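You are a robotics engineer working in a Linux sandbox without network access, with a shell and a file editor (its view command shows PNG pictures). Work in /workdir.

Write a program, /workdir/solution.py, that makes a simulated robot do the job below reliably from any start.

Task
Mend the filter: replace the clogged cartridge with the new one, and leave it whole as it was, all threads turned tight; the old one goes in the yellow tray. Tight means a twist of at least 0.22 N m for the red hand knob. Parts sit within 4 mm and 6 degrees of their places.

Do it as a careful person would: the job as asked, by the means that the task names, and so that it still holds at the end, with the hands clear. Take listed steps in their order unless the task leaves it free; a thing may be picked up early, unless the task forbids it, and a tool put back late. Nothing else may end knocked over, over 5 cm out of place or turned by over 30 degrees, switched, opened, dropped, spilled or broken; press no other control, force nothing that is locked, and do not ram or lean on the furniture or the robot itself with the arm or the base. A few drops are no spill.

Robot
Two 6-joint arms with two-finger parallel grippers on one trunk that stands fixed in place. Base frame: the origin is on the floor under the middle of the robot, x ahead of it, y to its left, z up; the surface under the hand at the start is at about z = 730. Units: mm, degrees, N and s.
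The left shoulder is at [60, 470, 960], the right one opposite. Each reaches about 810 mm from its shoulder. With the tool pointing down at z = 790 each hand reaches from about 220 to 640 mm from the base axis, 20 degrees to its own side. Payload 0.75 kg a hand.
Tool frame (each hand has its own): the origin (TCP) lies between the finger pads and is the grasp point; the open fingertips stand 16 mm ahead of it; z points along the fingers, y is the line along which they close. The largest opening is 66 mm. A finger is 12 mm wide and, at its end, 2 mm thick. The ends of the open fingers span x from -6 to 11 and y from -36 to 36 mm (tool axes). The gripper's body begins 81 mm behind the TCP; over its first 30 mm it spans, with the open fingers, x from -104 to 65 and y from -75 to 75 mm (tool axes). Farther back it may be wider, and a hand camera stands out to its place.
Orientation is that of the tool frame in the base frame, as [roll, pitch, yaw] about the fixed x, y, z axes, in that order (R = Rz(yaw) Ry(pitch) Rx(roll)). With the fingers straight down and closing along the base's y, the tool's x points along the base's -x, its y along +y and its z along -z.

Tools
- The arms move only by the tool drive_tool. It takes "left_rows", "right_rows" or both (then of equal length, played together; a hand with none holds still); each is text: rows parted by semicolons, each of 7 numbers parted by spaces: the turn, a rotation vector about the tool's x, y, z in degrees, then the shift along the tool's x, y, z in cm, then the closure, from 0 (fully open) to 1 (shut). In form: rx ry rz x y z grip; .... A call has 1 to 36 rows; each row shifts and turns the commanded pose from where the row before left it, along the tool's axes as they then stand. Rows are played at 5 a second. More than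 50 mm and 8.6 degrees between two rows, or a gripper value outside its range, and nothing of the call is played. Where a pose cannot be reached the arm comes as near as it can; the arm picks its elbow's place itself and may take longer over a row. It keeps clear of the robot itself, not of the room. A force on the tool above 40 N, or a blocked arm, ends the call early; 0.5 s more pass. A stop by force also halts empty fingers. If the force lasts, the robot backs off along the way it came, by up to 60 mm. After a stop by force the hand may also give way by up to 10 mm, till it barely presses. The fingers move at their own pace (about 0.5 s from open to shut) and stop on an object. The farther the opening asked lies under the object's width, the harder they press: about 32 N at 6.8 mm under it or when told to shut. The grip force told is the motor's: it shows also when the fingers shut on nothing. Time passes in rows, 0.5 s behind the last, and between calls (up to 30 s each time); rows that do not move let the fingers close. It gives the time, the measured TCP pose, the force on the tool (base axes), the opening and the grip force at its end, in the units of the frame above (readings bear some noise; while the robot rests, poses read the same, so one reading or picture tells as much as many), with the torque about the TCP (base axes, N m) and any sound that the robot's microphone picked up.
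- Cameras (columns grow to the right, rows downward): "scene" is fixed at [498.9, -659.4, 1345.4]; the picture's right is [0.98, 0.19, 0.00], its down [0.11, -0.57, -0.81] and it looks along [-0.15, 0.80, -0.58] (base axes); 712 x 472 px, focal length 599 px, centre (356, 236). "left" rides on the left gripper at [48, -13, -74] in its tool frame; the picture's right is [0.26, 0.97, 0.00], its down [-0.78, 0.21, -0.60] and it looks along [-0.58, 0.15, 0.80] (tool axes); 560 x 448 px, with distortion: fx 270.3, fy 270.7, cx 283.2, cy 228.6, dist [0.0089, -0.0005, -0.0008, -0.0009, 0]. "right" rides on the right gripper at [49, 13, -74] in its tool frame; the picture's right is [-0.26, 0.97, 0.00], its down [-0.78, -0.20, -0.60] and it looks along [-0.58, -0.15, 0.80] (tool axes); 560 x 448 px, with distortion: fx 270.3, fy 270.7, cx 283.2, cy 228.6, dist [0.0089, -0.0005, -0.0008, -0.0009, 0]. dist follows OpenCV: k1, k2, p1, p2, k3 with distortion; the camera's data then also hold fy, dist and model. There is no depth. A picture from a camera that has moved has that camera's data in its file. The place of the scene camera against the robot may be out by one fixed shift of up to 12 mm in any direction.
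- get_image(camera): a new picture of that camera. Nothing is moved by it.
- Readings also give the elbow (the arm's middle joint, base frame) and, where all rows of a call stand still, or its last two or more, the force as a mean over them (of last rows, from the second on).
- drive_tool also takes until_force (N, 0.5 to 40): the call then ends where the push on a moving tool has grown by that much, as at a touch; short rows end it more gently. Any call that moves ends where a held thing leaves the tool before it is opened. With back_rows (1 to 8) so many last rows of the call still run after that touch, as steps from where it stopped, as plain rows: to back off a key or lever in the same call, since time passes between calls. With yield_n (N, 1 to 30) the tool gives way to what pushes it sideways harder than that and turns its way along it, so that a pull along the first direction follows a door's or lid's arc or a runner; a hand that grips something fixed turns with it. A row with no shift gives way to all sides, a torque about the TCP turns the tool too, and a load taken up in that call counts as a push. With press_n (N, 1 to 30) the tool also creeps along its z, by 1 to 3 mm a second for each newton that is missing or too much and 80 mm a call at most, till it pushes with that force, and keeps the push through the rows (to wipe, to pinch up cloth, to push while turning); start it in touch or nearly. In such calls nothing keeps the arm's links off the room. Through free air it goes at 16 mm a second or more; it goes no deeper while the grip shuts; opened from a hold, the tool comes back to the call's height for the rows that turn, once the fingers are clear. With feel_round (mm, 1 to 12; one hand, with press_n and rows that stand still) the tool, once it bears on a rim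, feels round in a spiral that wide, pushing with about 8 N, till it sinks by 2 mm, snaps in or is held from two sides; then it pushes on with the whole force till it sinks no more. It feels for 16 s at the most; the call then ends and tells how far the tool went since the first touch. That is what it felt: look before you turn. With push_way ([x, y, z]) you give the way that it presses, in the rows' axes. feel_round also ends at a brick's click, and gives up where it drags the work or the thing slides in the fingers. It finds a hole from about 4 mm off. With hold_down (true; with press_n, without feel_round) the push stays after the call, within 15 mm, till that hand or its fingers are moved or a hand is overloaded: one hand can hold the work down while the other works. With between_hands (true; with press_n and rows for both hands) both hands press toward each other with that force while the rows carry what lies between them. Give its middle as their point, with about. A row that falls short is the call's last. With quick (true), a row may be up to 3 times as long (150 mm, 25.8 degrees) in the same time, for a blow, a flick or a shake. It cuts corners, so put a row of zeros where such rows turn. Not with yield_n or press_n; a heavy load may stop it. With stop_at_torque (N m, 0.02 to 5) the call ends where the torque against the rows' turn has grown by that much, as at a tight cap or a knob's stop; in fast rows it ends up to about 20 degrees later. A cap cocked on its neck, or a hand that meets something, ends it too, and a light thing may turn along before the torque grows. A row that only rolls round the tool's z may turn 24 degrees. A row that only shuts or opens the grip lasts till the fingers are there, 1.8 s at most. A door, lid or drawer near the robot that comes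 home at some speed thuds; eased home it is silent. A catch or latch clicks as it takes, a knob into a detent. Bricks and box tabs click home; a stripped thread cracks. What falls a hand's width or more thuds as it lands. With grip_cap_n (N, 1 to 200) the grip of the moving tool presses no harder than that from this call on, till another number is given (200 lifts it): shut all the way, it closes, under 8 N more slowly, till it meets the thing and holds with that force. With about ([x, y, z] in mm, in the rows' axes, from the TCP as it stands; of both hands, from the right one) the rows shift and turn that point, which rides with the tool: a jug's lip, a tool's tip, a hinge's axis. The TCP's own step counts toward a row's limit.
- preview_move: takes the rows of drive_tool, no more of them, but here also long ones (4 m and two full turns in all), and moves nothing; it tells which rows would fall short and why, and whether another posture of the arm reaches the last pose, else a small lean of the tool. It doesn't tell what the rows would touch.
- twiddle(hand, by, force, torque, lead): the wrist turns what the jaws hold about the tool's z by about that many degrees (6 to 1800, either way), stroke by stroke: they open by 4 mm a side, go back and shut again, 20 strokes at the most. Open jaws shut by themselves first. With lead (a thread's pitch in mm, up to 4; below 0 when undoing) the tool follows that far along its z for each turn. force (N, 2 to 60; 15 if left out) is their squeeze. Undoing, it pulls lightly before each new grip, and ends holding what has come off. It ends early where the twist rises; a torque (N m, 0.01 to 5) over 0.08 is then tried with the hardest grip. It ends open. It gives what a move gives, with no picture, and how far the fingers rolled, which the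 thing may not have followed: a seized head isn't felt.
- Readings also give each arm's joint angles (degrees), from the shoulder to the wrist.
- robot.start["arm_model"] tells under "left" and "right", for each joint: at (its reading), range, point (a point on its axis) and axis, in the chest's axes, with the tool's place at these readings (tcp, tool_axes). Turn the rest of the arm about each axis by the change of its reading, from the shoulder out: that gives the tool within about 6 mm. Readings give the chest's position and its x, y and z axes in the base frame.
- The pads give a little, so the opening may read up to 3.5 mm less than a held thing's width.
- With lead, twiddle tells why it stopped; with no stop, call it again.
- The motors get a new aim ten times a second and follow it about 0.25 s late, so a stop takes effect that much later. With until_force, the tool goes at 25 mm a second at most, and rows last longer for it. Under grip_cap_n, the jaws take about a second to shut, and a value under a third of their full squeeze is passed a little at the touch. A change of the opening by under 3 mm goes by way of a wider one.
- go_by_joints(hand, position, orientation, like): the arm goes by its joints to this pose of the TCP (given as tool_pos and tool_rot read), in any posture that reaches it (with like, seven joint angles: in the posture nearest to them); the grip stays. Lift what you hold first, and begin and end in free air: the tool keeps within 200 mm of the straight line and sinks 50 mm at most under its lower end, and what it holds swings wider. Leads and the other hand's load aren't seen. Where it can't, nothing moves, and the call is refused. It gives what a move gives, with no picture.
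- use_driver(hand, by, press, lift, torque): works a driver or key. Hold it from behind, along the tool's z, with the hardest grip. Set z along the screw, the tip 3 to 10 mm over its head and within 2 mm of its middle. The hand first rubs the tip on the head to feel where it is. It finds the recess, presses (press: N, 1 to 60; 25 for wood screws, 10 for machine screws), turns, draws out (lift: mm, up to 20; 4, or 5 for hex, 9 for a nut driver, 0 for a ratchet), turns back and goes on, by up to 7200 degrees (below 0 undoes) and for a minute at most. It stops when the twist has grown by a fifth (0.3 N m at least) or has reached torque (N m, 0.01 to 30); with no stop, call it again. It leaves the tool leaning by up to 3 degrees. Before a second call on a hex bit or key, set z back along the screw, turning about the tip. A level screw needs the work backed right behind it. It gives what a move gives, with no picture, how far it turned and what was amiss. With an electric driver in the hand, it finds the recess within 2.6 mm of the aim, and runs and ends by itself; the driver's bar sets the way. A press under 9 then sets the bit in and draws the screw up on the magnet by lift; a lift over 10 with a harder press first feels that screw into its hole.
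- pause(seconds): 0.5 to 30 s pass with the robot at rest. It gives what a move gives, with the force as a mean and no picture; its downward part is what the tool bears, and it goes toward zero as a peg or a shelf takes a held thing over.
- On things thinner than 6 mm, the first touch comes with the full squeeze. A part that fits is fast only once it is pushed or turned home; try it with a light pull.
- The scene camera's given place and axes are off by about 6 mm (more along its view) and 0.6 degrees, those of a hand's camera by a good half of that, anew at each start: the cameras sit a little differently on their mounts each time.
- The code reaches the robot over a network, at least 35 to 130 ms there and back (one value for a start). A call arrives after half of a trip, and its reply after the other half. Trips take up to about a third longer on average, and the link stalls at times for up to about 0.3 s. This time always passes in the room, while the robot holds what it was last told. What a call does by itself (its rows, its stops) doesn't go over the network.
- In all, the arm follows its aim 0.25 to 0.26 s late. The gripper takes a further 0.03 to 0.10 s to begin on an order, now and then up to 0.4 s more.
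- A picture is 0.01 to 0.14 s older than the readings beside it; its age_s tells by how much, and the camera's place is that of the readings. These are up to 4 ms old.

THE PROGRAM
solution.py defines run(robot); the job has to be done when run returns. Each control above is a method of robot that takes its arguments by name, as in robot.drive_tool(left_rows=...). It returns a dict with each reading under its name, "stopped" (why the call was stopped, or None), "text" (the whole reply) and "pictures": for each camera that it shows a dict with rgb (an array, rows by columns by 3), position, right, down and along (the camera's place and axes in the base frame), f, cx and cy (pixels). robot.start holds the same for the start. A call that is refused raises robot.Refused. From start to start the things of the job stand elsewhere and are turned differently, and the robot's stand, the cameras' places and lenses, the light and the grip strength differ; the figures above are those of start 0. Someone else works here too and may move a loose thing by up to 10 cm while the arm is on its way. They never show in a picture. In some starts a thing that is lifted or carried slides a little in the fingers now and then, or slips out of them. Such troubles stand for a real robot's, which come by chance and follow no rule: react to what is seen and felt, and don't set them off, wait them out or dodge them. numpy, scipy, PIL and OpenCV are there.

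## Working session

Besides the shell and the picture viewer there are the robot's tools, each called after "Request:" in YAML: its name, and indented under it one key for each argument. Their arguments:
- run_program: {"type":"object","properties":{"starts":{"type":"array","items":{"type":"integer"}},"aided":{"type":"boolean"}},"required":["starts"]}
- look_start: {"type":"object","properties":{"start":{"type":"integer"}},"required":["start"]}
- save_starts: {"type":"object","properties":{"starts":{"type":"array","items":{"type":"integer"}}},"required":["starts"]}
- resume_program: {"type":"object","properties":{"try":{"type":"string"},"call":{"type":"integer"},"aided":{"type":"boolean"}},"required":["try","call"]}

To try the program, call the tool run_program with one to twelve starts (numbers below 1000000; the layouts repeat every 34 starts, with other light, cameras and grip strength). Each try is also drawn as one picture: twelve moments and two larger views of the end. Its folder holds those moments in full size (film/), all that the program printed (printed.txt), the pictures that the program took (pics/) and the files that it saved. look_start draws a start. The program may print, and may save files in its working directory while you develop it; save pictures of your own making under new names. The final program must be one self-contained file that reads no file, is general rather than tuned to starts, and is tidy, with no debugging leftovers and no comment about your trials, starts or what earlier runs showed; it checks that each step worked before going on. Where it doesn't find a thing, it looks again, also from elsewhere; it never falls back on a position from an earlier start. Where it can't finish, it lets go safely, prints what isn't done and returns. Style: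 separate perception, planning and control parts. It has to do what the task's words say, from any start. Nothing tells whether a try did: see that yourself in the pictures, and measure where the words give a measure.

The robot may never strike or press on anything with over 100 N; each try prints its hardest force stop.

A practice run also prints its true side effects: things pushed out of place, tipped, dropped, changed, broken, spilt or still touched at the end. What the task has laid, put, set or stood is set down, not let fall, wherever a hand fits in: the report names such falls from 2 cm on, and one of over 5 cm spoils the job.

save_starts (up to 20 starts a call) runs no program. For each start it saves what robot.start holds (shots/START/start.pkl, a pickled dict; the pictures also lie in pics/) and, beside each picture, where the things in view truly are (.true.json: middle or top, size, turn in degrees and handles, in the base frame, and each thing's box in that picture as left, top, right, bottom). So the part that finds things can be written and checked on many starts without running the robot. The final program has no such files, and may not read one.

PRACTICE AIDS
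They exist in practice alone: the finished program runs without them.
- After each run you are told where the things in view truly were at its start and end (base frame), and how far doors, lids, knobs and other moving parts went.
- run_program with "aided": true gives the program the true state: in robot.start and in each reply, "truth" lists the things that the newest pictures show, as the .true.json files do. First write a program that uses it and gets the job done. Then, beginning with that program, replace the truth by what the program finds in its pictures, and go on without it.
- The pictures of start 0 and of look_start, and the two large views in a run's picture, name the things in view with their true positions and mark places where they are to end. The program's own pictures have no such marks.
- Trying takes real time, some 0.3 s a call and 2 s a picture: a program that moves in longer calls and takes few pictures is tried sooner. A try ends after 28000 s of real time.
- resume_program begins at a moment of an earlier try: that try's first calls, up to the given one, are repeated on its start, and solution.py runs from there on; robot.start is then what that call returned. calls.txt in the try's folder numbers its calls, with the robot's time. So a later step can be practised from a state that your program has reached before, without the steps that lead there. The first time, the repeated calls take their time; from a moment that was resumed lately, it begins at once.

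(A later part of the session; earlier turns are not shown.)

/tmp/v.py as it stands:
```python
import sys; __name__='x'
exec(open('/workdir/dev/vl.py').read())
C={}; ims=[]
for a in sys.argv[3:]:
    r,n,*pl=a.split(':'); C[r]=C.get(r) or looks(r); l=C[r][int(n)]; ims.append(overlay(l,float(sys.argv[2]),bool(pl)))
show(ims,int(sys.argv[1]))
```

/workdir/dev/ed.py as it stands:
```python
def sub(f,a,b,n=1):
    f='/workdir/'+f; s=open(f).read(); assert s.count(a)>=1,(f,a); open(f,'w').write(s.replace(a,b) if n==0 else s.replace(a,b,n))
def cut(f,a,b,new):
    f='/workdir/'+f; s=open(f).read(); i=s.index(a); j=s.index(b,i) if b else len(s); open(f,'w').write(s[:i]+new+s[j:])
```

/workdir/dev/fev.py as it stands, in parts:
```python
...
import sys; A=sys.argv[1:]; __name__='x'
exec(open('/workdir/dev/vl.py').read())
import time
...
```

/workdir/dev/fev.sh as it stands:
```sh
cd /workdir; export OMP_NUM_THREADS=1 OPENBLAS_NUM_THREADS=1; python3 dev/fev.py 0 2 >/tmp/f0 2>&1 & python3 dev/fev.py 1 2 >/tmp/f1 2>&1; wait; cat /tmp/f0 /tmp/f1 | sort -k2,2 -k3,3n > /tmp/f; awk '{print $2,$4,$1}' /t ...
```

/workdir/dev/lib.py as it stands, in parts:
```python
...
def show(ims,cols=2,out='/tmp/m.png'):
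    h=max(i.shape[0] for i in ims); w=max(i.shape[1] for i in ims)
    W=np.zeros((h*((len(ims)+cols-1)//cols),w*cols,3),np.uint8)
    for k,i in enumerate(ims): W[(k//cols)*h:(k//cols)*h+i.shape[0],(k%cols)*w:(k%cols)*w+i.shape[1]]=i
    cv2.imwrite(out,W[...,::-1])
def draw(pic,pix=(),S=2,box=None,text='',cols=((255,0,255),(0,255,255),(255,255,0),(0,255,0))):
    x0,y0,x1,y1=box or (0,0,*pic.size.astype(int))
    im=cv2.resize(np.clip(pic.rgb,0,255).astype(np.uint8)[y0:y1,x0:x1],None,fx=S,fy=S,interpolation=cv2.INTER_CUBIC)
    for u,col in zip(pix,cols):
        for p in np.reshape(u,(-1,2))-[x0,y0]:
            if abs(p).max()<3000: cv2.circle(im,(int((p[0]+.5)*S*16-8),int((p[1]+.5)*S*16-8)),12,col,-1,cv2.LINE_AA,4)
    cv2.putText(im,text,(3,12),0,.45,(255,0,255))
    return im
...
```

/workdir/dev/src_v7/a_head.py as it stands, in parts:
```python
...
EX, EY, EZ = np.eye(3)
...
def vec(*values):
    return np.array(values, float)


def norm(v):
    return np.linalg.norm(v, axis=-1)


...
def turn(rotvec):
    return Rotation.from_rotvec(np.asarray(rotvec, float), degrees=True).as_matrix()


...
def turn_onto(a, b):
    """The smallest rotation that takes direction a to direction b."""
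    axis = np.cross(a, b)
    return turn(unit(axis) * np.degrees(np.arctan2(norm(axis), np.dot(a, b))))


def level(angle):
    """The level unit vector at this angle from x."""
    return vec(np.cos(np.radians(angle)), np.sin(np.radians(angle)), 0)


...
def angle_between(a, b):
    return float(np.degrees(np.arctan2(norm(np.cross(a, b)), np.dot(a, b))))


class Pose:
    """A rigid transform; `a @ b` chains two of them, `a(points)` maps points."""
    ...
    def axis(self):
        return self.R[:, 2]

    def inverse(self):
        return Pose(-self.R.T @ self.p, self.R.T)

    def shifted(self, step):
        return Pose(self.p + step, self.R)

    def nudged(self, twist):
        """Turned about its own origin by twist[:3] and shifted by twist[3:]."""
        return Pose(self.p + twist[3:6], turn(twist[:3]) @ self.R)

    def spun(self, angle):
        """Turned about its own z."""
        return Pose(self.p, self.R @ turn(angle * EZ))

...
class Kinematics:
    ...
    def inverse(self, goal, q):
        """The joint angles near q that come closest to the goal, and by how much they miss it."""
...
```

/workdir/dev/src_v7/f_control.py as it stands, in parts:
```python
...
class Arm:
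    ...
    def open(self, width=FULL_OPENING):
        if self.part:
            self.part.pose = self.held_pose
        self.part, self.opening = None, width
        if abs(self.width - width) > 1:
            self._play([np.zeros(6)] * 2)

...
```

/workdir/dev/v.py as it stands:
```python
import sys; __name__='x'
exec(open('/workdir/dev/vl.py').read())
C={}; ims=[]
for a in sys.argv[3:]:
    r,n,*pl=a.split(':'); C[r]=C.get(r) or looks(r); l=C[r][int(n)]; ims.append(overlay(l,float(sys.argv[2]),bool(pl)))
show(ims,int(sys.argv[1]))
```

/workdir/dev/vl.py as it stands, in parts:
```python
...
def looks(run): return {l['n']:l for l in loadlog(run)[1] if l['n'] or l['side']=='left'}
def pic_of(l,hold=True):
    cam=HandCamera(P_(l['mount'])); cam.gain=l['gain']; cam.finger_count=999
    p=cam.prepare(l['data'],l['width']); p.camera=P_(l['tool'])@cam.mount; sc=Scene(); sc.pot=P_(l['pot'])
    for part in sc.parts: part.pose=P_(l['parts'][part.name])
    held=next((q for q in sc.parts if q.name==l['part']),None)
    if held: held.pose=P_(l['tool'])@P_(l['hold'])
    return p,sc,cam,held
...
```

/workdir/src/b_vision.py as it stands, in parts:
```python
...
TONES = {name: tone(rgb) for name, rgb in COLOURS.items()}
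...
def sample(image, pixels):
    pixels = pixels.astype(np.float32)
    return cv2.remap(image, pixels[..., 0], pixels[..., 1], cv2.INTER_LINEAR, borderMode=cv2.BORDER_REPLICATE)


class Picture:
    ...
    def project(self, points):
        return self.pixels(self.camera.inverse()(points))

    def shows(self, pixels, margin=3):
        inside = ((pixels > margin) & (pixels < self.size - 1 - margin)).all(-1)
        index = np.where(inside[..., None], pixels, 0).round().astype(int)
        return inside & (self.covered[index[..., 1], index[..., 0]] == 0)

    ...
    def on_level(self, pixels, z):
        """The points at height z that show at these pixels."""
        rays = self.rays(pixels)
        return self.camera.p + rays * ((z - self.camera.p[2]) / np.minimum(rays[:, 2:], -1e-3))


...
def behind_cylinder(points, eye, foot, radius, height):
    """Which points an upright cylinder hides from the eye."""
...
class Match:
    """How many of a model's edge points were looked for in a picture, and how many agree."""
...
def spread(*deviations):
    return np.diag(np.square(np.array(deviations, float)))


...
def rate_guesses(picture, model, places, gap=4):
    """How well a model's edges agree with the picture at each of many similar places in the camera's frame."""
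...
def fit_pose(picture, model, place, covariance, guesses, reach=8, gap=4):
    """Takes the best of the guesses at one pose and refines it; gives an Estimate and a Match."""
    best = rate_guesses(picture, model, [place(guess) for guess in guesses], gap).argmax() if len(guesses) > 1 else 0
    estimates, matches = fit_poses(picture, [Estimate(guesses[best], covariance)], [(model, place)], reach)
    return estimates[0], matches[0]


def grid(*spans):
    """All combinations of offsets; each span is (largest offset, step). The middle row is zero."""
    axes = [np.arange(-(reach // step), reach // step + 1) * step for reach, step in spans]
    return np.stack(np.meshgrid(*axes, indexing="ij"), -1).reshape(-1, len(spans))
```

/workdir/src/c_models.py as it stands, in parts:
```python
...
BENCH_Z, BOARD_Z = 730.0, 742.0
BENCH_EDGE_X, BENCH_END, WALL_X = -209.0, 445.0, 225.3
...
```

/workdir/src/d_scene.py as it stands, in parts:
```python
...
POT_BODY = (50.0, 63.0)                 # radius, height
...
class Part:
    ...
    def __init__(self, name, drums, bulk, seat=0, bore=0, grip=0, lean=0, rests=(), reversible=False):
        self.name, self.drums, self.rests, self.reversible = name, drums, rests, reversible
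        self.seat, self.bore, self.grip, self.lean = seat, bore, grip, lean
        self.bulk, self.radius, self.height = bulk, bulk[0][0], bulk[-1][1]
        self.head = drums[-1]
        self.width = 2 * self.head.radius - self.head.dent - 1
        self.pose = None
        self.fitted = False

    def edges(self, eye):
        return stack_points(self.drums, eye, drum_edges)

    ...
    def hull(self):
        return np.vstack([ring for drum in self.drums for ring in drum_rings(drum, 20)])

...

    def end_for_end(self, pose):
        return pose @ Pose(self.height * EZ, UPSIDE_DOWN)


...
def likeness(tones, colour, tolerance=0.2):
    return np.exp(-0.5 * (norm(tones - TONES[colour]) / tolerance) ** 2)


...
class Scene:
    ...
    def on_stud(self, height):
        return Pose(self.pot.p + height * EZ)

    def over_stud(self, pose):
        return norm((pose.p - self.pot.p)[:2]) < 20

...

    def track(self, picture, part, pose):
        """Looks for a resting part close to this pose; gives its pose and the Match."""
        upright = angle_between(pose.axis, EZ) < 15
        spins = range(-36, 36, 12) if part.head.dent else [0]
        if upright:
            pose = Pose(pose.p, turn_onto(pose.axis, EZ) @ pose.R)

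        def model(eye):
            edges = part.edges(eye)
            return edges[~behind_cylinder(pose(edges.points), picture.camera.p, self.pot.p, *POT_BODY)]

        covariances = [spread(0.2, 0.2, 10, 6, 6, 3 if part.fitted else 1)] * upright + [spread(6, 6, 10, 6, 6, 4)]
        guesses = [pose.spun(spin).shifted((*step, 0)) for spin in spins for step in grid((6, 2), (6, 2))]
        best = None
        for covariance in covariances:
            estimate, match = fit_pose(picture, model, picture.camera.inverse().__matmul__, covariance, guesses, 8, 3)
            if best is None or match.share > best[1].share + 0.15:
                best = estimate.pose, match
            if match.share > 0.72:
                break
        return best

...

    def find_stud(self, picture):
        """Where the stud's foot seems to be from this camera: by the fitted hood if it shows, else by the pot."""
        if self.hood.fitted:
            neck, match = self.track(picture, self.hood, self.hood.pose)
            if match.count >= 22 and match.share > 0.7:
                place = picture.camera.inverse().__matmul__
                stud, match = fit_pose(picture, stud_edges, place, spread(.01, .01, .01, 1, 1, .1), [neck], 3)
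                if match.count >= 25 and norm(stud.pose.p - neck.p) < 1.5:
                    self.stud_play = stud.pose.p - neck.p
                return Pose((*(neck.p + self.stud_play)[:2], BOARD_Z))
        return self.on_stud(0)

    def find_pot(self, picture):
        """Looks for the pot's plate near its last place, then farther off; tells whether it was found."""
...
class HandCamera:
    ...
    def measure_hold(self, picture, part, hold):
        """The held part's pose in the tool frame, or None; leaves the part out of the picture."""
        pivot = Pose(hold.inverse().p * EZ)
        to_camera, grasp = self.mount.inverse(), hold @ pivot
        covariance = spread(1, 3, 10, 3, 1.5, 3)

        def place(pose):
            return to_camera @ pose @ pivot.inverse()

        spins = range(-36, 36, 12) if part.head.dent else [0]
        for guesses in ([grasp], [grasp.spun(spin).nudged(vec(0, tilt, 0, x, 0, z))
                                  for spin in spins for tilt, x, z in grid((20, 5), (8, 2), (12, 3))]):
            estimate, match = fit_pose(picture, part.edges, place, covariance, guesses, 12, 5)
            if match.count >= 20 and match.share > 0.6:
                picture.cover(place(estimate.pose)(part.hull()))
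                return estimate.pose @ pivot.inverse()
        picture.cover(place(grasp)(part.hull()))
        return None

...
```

```bash
cd /workdir; python3 - <<'E'
exec(open('/workdir/dev/ed.py').read())
cut('src/d_scene.py','    def track(self','    def find_stud','''    def unhidden(self, picture, pose, edges):
        """The points of a part at this pose that the pot does not hide."""
        return edges[~behind_cylinder(pose(edges.points), picture.camera.p, self.pot.p, *POT_BODY)]

    def track(self, picture, part, pose):
        """Looks for a resting part close to this pose, upright if it may be; gives its pose and the Match."""
        def model(eye):
            return self.unhidden(picture, pose, part.edges(eye))

        priors, best = [(pose, spread(6, 6, 10, 6, 6, 4))], None
        if angle_between(pose.axis, EZ) < 15:
            upright = Pose(pose.p, turn_onto(pose.axis, EZ) @ pose.R)
            priors.insert(0, (upright, spread(0.2, 0.2, 10, 6, 6, 3 if part.fitted else 1)))
        for prior, covariance in priors:
            guesses = [prior.spun(spin).shifted((*step, 0)) for spin in part.spins for step in grid((6, 2), (6, 2))]
            estimate, match = fit_pose(picture, model, picture.camera.inverse().__matmul__, covariance, guesses, 8, 3)
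            if best is None or match.share > best[1].share + 0.15:
                best = estimate.pose, match
            if match.share > 0.72:
                break
        return best

    def face_share(self, picture, part, pose):
        """The share of a part's faces that show in their own colours if it is at this pose."""
        faces = self.unhidden(picture, pose, part.faces(pose.inverse()(picture.camera.p)))
        at = picture.project(pose(faces.points))
        shown = picture.shows(at)
        if shown.sum() < 6:
            return 0.0
        return float(np.mean(norm(sample(picture.tones, at[None, shown])[0] - faces.inner[shown]) < 0.24))

    def patches(self, picture, part):
        """The middle pixels of the largest patches in the colour of a part's head that no other part explains."""
        mask = ((likeness(picture.tones, part.head.colour, 0.24) > 0.5) & (picture.covered == 0)).astype(np.uint8)
        for other in self.parts:
            if other is not part and other.pose is not None and other.head.colour == part.head.colour:
                cv2.fillConvexPoly(mask, picture.hull((picture.camera.inverse() @ other.pose)(other.hull())), 0)
        mask = cv2.morphologyEx(mask, cv2.MORPH_OPEN, np.ones((3, 3), np.uint8))
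        _, _, stats, centres = cv2.connectedComponentsWithStats(mask)
        spots = picture.on_level(centres, BOARD_Z + part.height / 2)
        largest = np.pi * (2 * part.head.radius * picture.focal[0] / norm(spots - picture.camera.p)) ** 2
        fitting = (stats[:, 4] > 50) & (stats[:, 4] < 2 * largest) & (norm(spots - picture.camera.p) < 700)
        return [centres[k] for k in np.argsort(-stats[:, 4]) if k and fitting[k]][:6]

    def poses_at(self, picture, part, pixel, rests):
        """The likeliest poses of a part whose head shows at this pixel, in one of these rests."""
        head, to_camera, rated = (part.head.low + part.head.high) / 2 * EZ, picture.camera.inverse(), []
        for tilt, height in rests:
            for heading in np.linspace(0, 360, int(20 * np.sin(np.radians(tilt))) + 1, endpoint=False):
                R = turn(heading * EZ) @ turn(tilt * EY)
                rise = height + (R @ head)[2]
                floor = self.floor(picture.on_level([pixel], BOARD_Z + rise)[0])
                spot = picture.on_level([pixel], floor + rise)[0]
                propped = height > part.rest_height(tilt) + 20
                if BENCH_EDGE_X < spot[0] < WALL_X and (not propped or norm(spot - self.pot.p - rise * EZ) < 80):
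                    poses = [Pose(spot - R @ head + (*step, 0), R) for step in grid((12, 4), (12, 4))]
                    rates = rate_guesses(picture, part.edges, [to_camera @ pose for pose in poses], 3)
                    rated.append((rates.max(), poses[rates.argmax()]))
        rated = sorted(rated, key=lambda entry: -entry[0])[:20]
        rated.sort(key=lambda entry: -entry[0] * self.face_share(picture, part, entry[1]))
        return [pose for _, pose in rated[:4]]

    def follow(self, picture, part, guesses=()):
        """Looks for a part at the guesses and where it was; notes its pose and tells whether it was found."""
        for guess in filter(None, [*guesses, part.pose]):
            pose, match = self.track(picture, part, guess)
            if match.count >= 22 and match.share > 0.6:
                self.note(part, pose)
                return True
        return False

    def note(self, part, pose):
        part.pose = pose
        part.fitted = self.over_stud(pose) and part.upright

    def detect(self, picture, part):
        """The pose of a part that may be anywhere in the picture, resting flat or else leaning; or None."""
        others = [other.middle for other in self.parts if other is not part and other.pose]
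        leaning = [(tilt, part.rest_height(tilt) + prop) for tilt in range(0, 181, 20) for prop in range(0, 125, 12)]
        pixels, found = self.patches(picture, part), []
        for rests in (part.rests, leaning):
            for guess in (guess for pixel in pixels for guess in self.poses_at(picture, part, pixel, rests)):
                pose, match = self.track(picture, part, self.track(picture, part, guess)[0])
                faces = self.face_share(picture, part, pose)
                apart = all(norm(pose(part.height / 2 * EZ) - other) > 25 for other in others)
                if apart and match.count >= 30 and match.share > 0.6 and faces > 0.6:
                    found.append((match.count * match.share * faces, min(match.share, faces), pose))
                    self.why = getattr(self, 'why', '') + f' [{match.count}/{match.tried} f{faces:.2f} t{angle_between(pose.axis,EZ):.0f}]'
            _, quality, pose = max(found, key=lambda entry: entry[0], default=(0, 0, None))
            if quality > 0.8:
                break
        return pose

    def find(self, picture, part):
        """Like follow, but also looks on the stud and then anywhere in the picture.

        Of a part with two like ends the foot is taken to be the lower end, or the one nearer to where it fell from.
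        """
        if self.follow(picture, part):
            return True
        if part.pose and self.over_stud(part.pose):
            self.find_pot(picture)
            if self.follow(picture, part, [self.on_stud(part.seat), self.on_stud(part.seat + 7)]):
                return True
        before, pose = part.pose, self.detect(picture, part)
        if pose and part.reversible:
            top = before.axis if before and abs(before.axis[2]) < 0.5 else pose(part.height / 2 * EZ) - (before or self.pot).p
            if (pose.axis[2] if abs(pose.axis[2]) > 0.3 else top[:2] @ pose.axis[:2]) < 0:
                pose = part.end_for_end(pose)
        if pose:
            self.note(part, pose)
        return pose is not None

''')
sub('src/d_scene.py','''        self.pose = None
        self.fitted = False
''','''        self.spins = range(-36, 36, 12) if self.head.dent else [0]
        self.pose = None
        self.fitted = False
''')
sub('src/d_scene.py','''    def end_for_end''','''    def rest_height(self, tilt):
        """The height of its origin when it touches the floor with this tilt."""
        cos, sin, _ = level(tilt)
        return max(radius * sin - min(0, height * cos) for radius, height in self.bulk)

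    def end_for_end''')
sub('src/d_scene.py','''        spins = range(-36, 36, 12) if part.head.dent else [0]
        for guesses in ([grasp], [grasp.spun(spin).nudged(vec(0, tilt, 0, x, 0, z))
                                  for spin in spins for''','''        for guesses in ([grasp], [grasp.spun(spin).nudged(vec(0, tilt, 0, x, 0, z))
                                  for spin in part.spins for''')
E
time bash dev/fev.sh; grep -v "^-" /tmp/f | cut -c1-170
```

```text
16_17 new  ok:1
16_23 knob  -:1 miss:2
16_23 new  ok:2
19_36 hood  -:14 miss:1
19_36 old  -:7 FALSE:6 miss:1 ok:7
19_37 knob  miss:3 ok:3
19_37 new  FALSE:2 ok:5
19_39 knob  -:3 miss:1 ok:1
19_39 new  -:9 miss:1
19_40 hood  -:7 FALSE:5 miss:6
ok    16_17 108 new  d440 t90 e2.6 t91  [43/45 f1.00 t89] [43/45 f1.00 t88] 0.3s
ok    16_23 116 new  d321 t0 e1.8 t0  [60/60 f1.00 t0] 0.3s
ok    16_23 120 new  d125 t0 e1.1 t0  [67/74 f1.00 t0] 0.3s
ok    19_36 83 old  d237 t41 e3.6 t38  [39/45 f1.00 t39] [40/44 f1.00 t142] [39/43 f1.00 t142] 3.0s
ok    19_36 99 old  d323 t41 e3.8 t40  [78/90 f1.00 t40] [67/77 f1.00 t54] [56/88 f1.00 t56] [59/92 f1.00 t79] 2.5s
ok    19_36 134 old  d400 t41 e5.9 t41  [51/64 f0.67 t41] [50/60 f0.76 t139] [51/60 f0.69 t139] [38/60 f0.69 t139] 3.7s
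ok    19_36 193 old  d318 t41 e3.2 t40  [78/91 f1.00 t40] [55/85 f1.00 t56] [60/81 f1.00 t54] [57/92 f1.00 t80] 2.3s
ok    19_36 269 old  d318 t41 e4.1 t41  [80/91 f1.00 t41] [53/86 f1.00 t55] [59/81 f1.00 t54] [51/60 f1.00 t59] 2.2s
ok    19_36 328 old  d222 t41 e2.9 t40  [78/88 f1.00 t40] [80/88 f1.00 t40] [78/88 f1.00 t40] [78/88 f1.00 t40] [79/86 f0.98 t140] [78/86 f0.98 t140] 3.2s
ok    19_36 343 old  d246 t41 e1.0 t40  [58/68 f1.00 t40] 4.3s
ok    19_37 114 new  d159 t13 e1.9 t14  [73/93 f1.00 t14] [73/94 f1.00 t14] [72/93 f1.00 t14] [73/93 f1.00 t14] 1.6s
ok    19_37 119 new  d279 t13 e1.4 t14  [97/98 f1.00 t14] 0.3s
ok    19_37 127 new  d158 t13 e1.4 t13  [65/85 f0.92 t13] [64/81 f1.00 t167] [65/81 f1.00 t167] [65/82 f1.00 t167] 3.0s
ok    19_37 131 new  d282 t13 e1.4 t14  [94/98 f1.00 t14] 0.3s
ok    19_37 135 new  d280 t13 e1.5 t14  [87/98 f1.00 t14] 0.3s
ok    19_37 222 knob d146 t156 e7.2 t158  [86/132 f1.00 t163] [94/132 f1.00 t158] [96/132 f1.00 t158] [86/132 f1.00 t156] [96/132 f1.00 t157] 1.5s
ok    19_37 239 knob d108 t90 e4.3 t89  [49/60 f1.00 t90] [51/60 f1.00 t89] [44/60 f1.00 t87] [51/60 f1.00 t89] 0.3s
ok    19_37 250 knob d132 t0 e4.1 t41  [41/60 f1.00 t41] [37/60 f1.00 t41] [38/60 f1.00 t11] 1.4s
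ok    19_39 55 knob d164 t0 e2.9 t21  [41/60 f1.00 t45] [37/60 f1.00 t36] [47/60 f1.00 t21] [44/60 f1.00 t19] 1.3s
miss  16_23 59 knob d171 t90  1.4s
miss  16_23 71 knob d215 t90  1.4s
miss  19_36 163 old  d557 t41  2.4s
miss  19_36 441 hood d434 t180  10.8s
miss  19_37 213 knob d301 t156  4.9s
miss  19_37 217 knob d341 t156  0.0s
miss  19_37 234 knob d129 t90  2.1s
miss  19_39 67 knob d206 t0  1.3s
miss  19_39 133 new  d925 t92  0.0s
miss  19_40 77 hood d198 t7  5.9s
miss  19_40 90 hood d207 t7  8.7s
miss  19_40 99 hood d173 t7  2.4s
miss  19_40 108 hood d339 t7  4.3s
miss  19_40 113 hood d266 t7  6.6s
miss  19_40 122 hood d184 t7  8.6s
FALSE 19_36 208 old  d249 t41 e19.5 t43  [45/51 f1.00 t40] [33/46 f1.00 t35] [50/53 f1.00 t41] [34/42 f0.93 t47] [56/51 f1.00 t137] [39/46 f0.96 t142] [50/50 f1.00 t139] 
FALSE 19_36 222 old  d276 t41 e46.6 t76  [39/47 f1.00 t76] [53/83 f0.78 t41] [53/81 f0.88 t139] [55/81 f0.86 t139] 3.3s
FALSE 19_36 284 old  d246 t41 e16.6 t46  [43/29 f1.00 t134] [36/27 f1.00 t138] [30/25 f1.00 t140] [35/28 f1.00 t137] 1.3s
FALSE 19_36 298 old  d274 t41 e46.2 t75  [32/39 f1.00 t75] [45/73 f0.83 t139] [44/73 f0.84 t139] 3.0s
FALSE 19_36 360 old  d246 t41 e19.4 t43  [46/43 f1.00 t39] [39/43 f1.00 t38] [51/45 f1.00 t40] [58/48 f1.00 t137] [49/43 f1.00 t139] [33/29 f0.93 t138] [37/45 f0.91 t134]
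FALSE 19_36 374 old  d275 t41 e46.7 t76  [41/47 f1.00 t76] [55/84 f0.81 t41] [55/81 f0.92 t139] [55/81 f0.88 t139] 3.2s
FALSE 19_37 123 new  d156 t13 e14.6 t36  [59/60 f1.00 t36] [59/60 f1.00 t36] [59/60 f1.00 t166] [59/60 f1.00 t36] 1.4s
FALSE 19_37 140 new  d156 t13 e16.7 t37  [57/60 f1.00 t37] [56/60 f1.00 t166] [56/60 f1.00 t37] 1.4s
FALSE 19_40 68 hood d197 t7 e78.2 t33  [34/45 f0.73 t33] 5.8s
FALSE 19_40 94 hood d189 t7 e547.8 t122  [43/70 f1.00 t122] 8.5s
FALSE 19_40 104 hood d126 t7 e244.1 t36  [31/49 f1.00 t36] 6.0s
FALSE 19_40 117 hood d168 t7 e44.9 t111  [33/53 f1.00 t111] 13.0s
FALSE 19_40 135 hood d369 t7 e196.8 t23  [46/72 f1.00 t23] 5.1s
real	2m11.559s
user	4m17.235s
sys	0m1.095s
```

```bash
cd /workdir; python3 dev/v.py 4 0.62 019_start40:68:p 019_start40:77:p 019_start40:99:p 019_start40:122:p 019_start40:113:p 019_start37:213:p 019_start37:222:p 019_start37:234:p 019_start39:67:p 016_start23:59:p 016_start23:71:p 019_start36:441:p;  awk '$1>=208 && $1<=256' runs/019_start37/trace.txt | grep -v "park\|checkpoint\|look" | grep -E "==|follow|find |!!!|DROP"| cut -c1-110 | head -50
```

```text
208 == start_thread left
208 == bring_over_stud left
208 DROP knob
209 !!! screw on the knob: the knob slipped out of the fingers
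209 == recover
209 == come_clear
213   follow knob False False T(25 74 761 y-154 t156)
213   follow knob False False T(25 74 761 y-154 t156)
213   find knob False [  0.6   1.3 908.8] tilt0 y-171 T(25 74 761 y-154 t156)
213 == search knob
215   follow knob False False T(25 74 761 y-154 t156)
215   follow knob False False T(25 74 761 y-154 t156)
215   find knob False [  0.6   1.3 908.8] tilt0 y-171 T(25 74 761 y-154 t156)
217   follow knob False False T(25 74 761 y-154 t156)
217   follow knob False False T(25 74 761 y-154 t156)
217   find knob False [  0.6   1.3 908.8] tilt0 y-171 T(25 74 761 y-154 t156)
219   follow knob False False T(25 74 761 y-154 t156)
219   follow knob False False T(25 74 761 y-154 t156)
219   find knob True [ 22.7  73.9 756.5] tilt156 y-166 T(25 74 761 y-154 t156)
219 == screw_on_knob
219 == fetch knob left
219 == pass_on knob left
219 == pick left knob 
222   follow knob True [ 25.1  77.7 767.7] tilt157 T(25 74 761 y-154 t156)
224   follow knob True [ 25.   78.4 768.1] tilt162 T(25 74 761 y-154 t156)
226 == lift_off left
227 == put left [-69.6 106.  758.5]
227 == hover left [-69.6 106.  758.5]
229 == set_down left [-69.6 106.  758.5]
234   follow knob False False T(-82 90 760 y115 t90)
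234   find knob True [-81.3  90.8 760.3] tilt86 y-142 T(-82 90 760 y115 t90)
234 == pass_on knob left
234 == pick left knob 
237   follow knob True [-80.4  91.3 758.8] tilt90 T(-82 90 760 y115 t90)
239   follow knob True [-79.9  91.3 759.3] tilt90 T(-82 90 760 y115 t90)
241 == lift_off left
242 == put left [-70. 120. 742.]
242 == hover left [-70. 120. 742.]
244 == set_down left [-70. 120. 742.]
248   follow knob True [-70.6 119.3 753.9] tilt0 T(-71 119 754 y23 t0)
248 == pick left knob 
250   follow knob True [-71.1 118.7 753.5] tilt0 T(-71 119 754 y23 t0)
252   follow knob True [-70.9 118.7 753.8] tilt0 T(-71 119 754 y23 t0)
253 == lift_off left
254 == start_thread left
254 == bring_over_stud left
```

View /tmp/m.png

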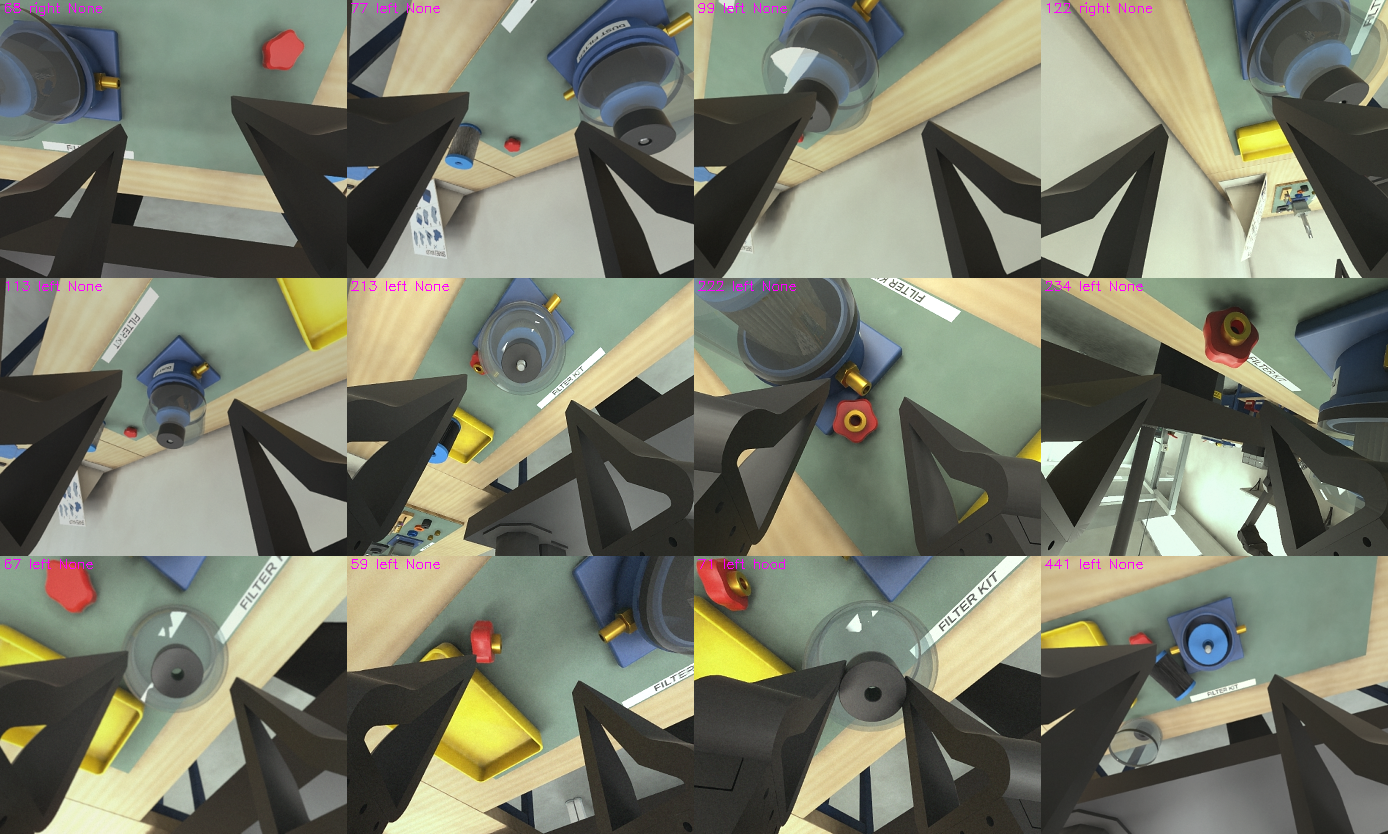

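```bash
cd /workdir; cat > /tmp/t.py <<'E'
import sys; __name__='x'
exec(open('/workdir/dev/vl.py').read())
ims=[]
for r,ns in (('019_start40',(77,99,113,108,74,90)),('019_start36',(441,457))):
  L=looks(r)
  for n in ns:
    p,sc,cam,held=pic_of(L[n]); lk=likeness(p.tones,'neck',0.24)
    mask=((lk>0.5)&(p.covered==0))
    cs=sc.patches(p,sc.hood)
    m=np.where(p.covered==0,mask,0.3).astype(np.float32)
    D=np.array([cv2.GaussianBlur(m,(0,0),s)-cv2.GaussianBlur(m,(0,0),1.6*s) for s in (8,12,18,27,40)]).max(0)
    pk=np.argwhere((D==cv2.dilate(D,np.ones((25,25))))&(D>0.15))[:,::-1]
    p.rgb=p.rgb*0.5+mask[...,None]*vec(120,120,0); im=draw(p,S=.62,text=str(n))
    for c in cs: cv2.circle(im,tuple((c*.62).astype(int)),4,(255,0,0),2)
    for c in pk: cv2.circle(im,tuple((c*.62).astype(int)),6,(0,0,255),2); cv2.putText(im,'%.2f'%D[c[1],c[0]],tuple((c*.62+5).astype(int)),0,.4,(255,255,255))
    ims.append(im)
show(ims,4)
E
python3 /tmp/t.py
```

```text
(no output)
```

View /tmp/m.png

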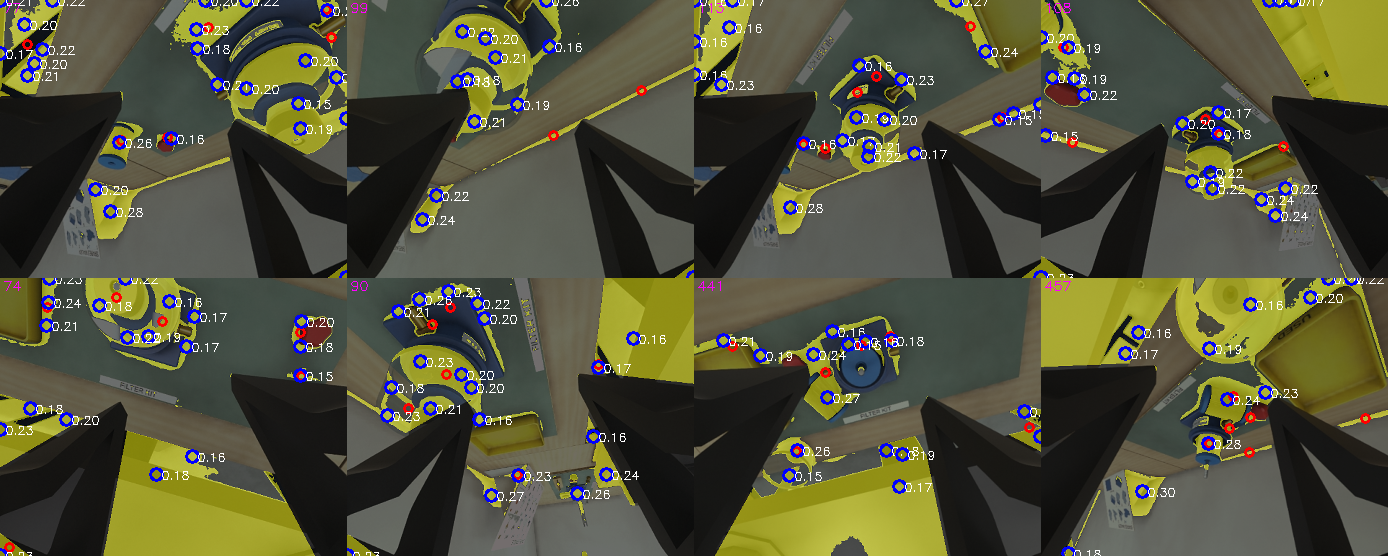

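```bash
cd /workdir; cat > /tmp/t.py <<'E'
import sys; __name__='x'
exec(open('/workdir/dev/vl.py').read())
ims=[]
for r,ns in (('019_start40',(77,99,113,108,74,90)),('019_start36',(441,457,430,432)),('019_start39',(67,)),('016_start14',(142,))):
  L=looks(r)
  for n in ns:
    if n not in L: n=min(L,key=lambda k:abs(k-n))
    p,sc,cam,held=pic_of(L[n]); 
    t=p.tones-TONES['neck']; lk=np.exp(-0.5*((t[...,0]/0.13)**2+(t[...,1]**2+t[...,2]**2)/0.07**2))
    m=np.where(p.covered==0,lk,0.2).astype(np.float32)
    D=np.array([cv2.GaussianBlur(m,(0,0),s)-cv2.GaussianBlur(m,(0,0),1.6*s) for s in (9,13,19,28,42)]).max(0)
    pk=np.argwhere((D==cv2.dilate(D,np.ones((25,25))))&(D>0.1))[:,::-1]
    sp=p.on_level(pk,BOARD_Z+40); pk=pk[(sp[:,0]>BENCH_EDGE_X)&(sp[:,0]<WALL_X+60)&(norm(sp-p.camera.p)<600)]
    pk=pk[np.argsort(-D[pk[:,1],pk[:,0]])][:5]
    p.rgb=p.rgb*0.5+m[...,None]*vec(120,120,0); im=draw(p,S=.62,text=str(n))
    for c in pk: cv2.circle(im,tuple((c*.62).astype(int)),6,(0,0,255),2); cv2.putText(im,'%.2f'%D[c[1],c[0]],tuple((c*.62+5).astype(int)),0,.4,(255,255,255))
    ims.append(im)
show(ims,4)
E
python3 /tmp/t.py
```

```text
(no output)
```

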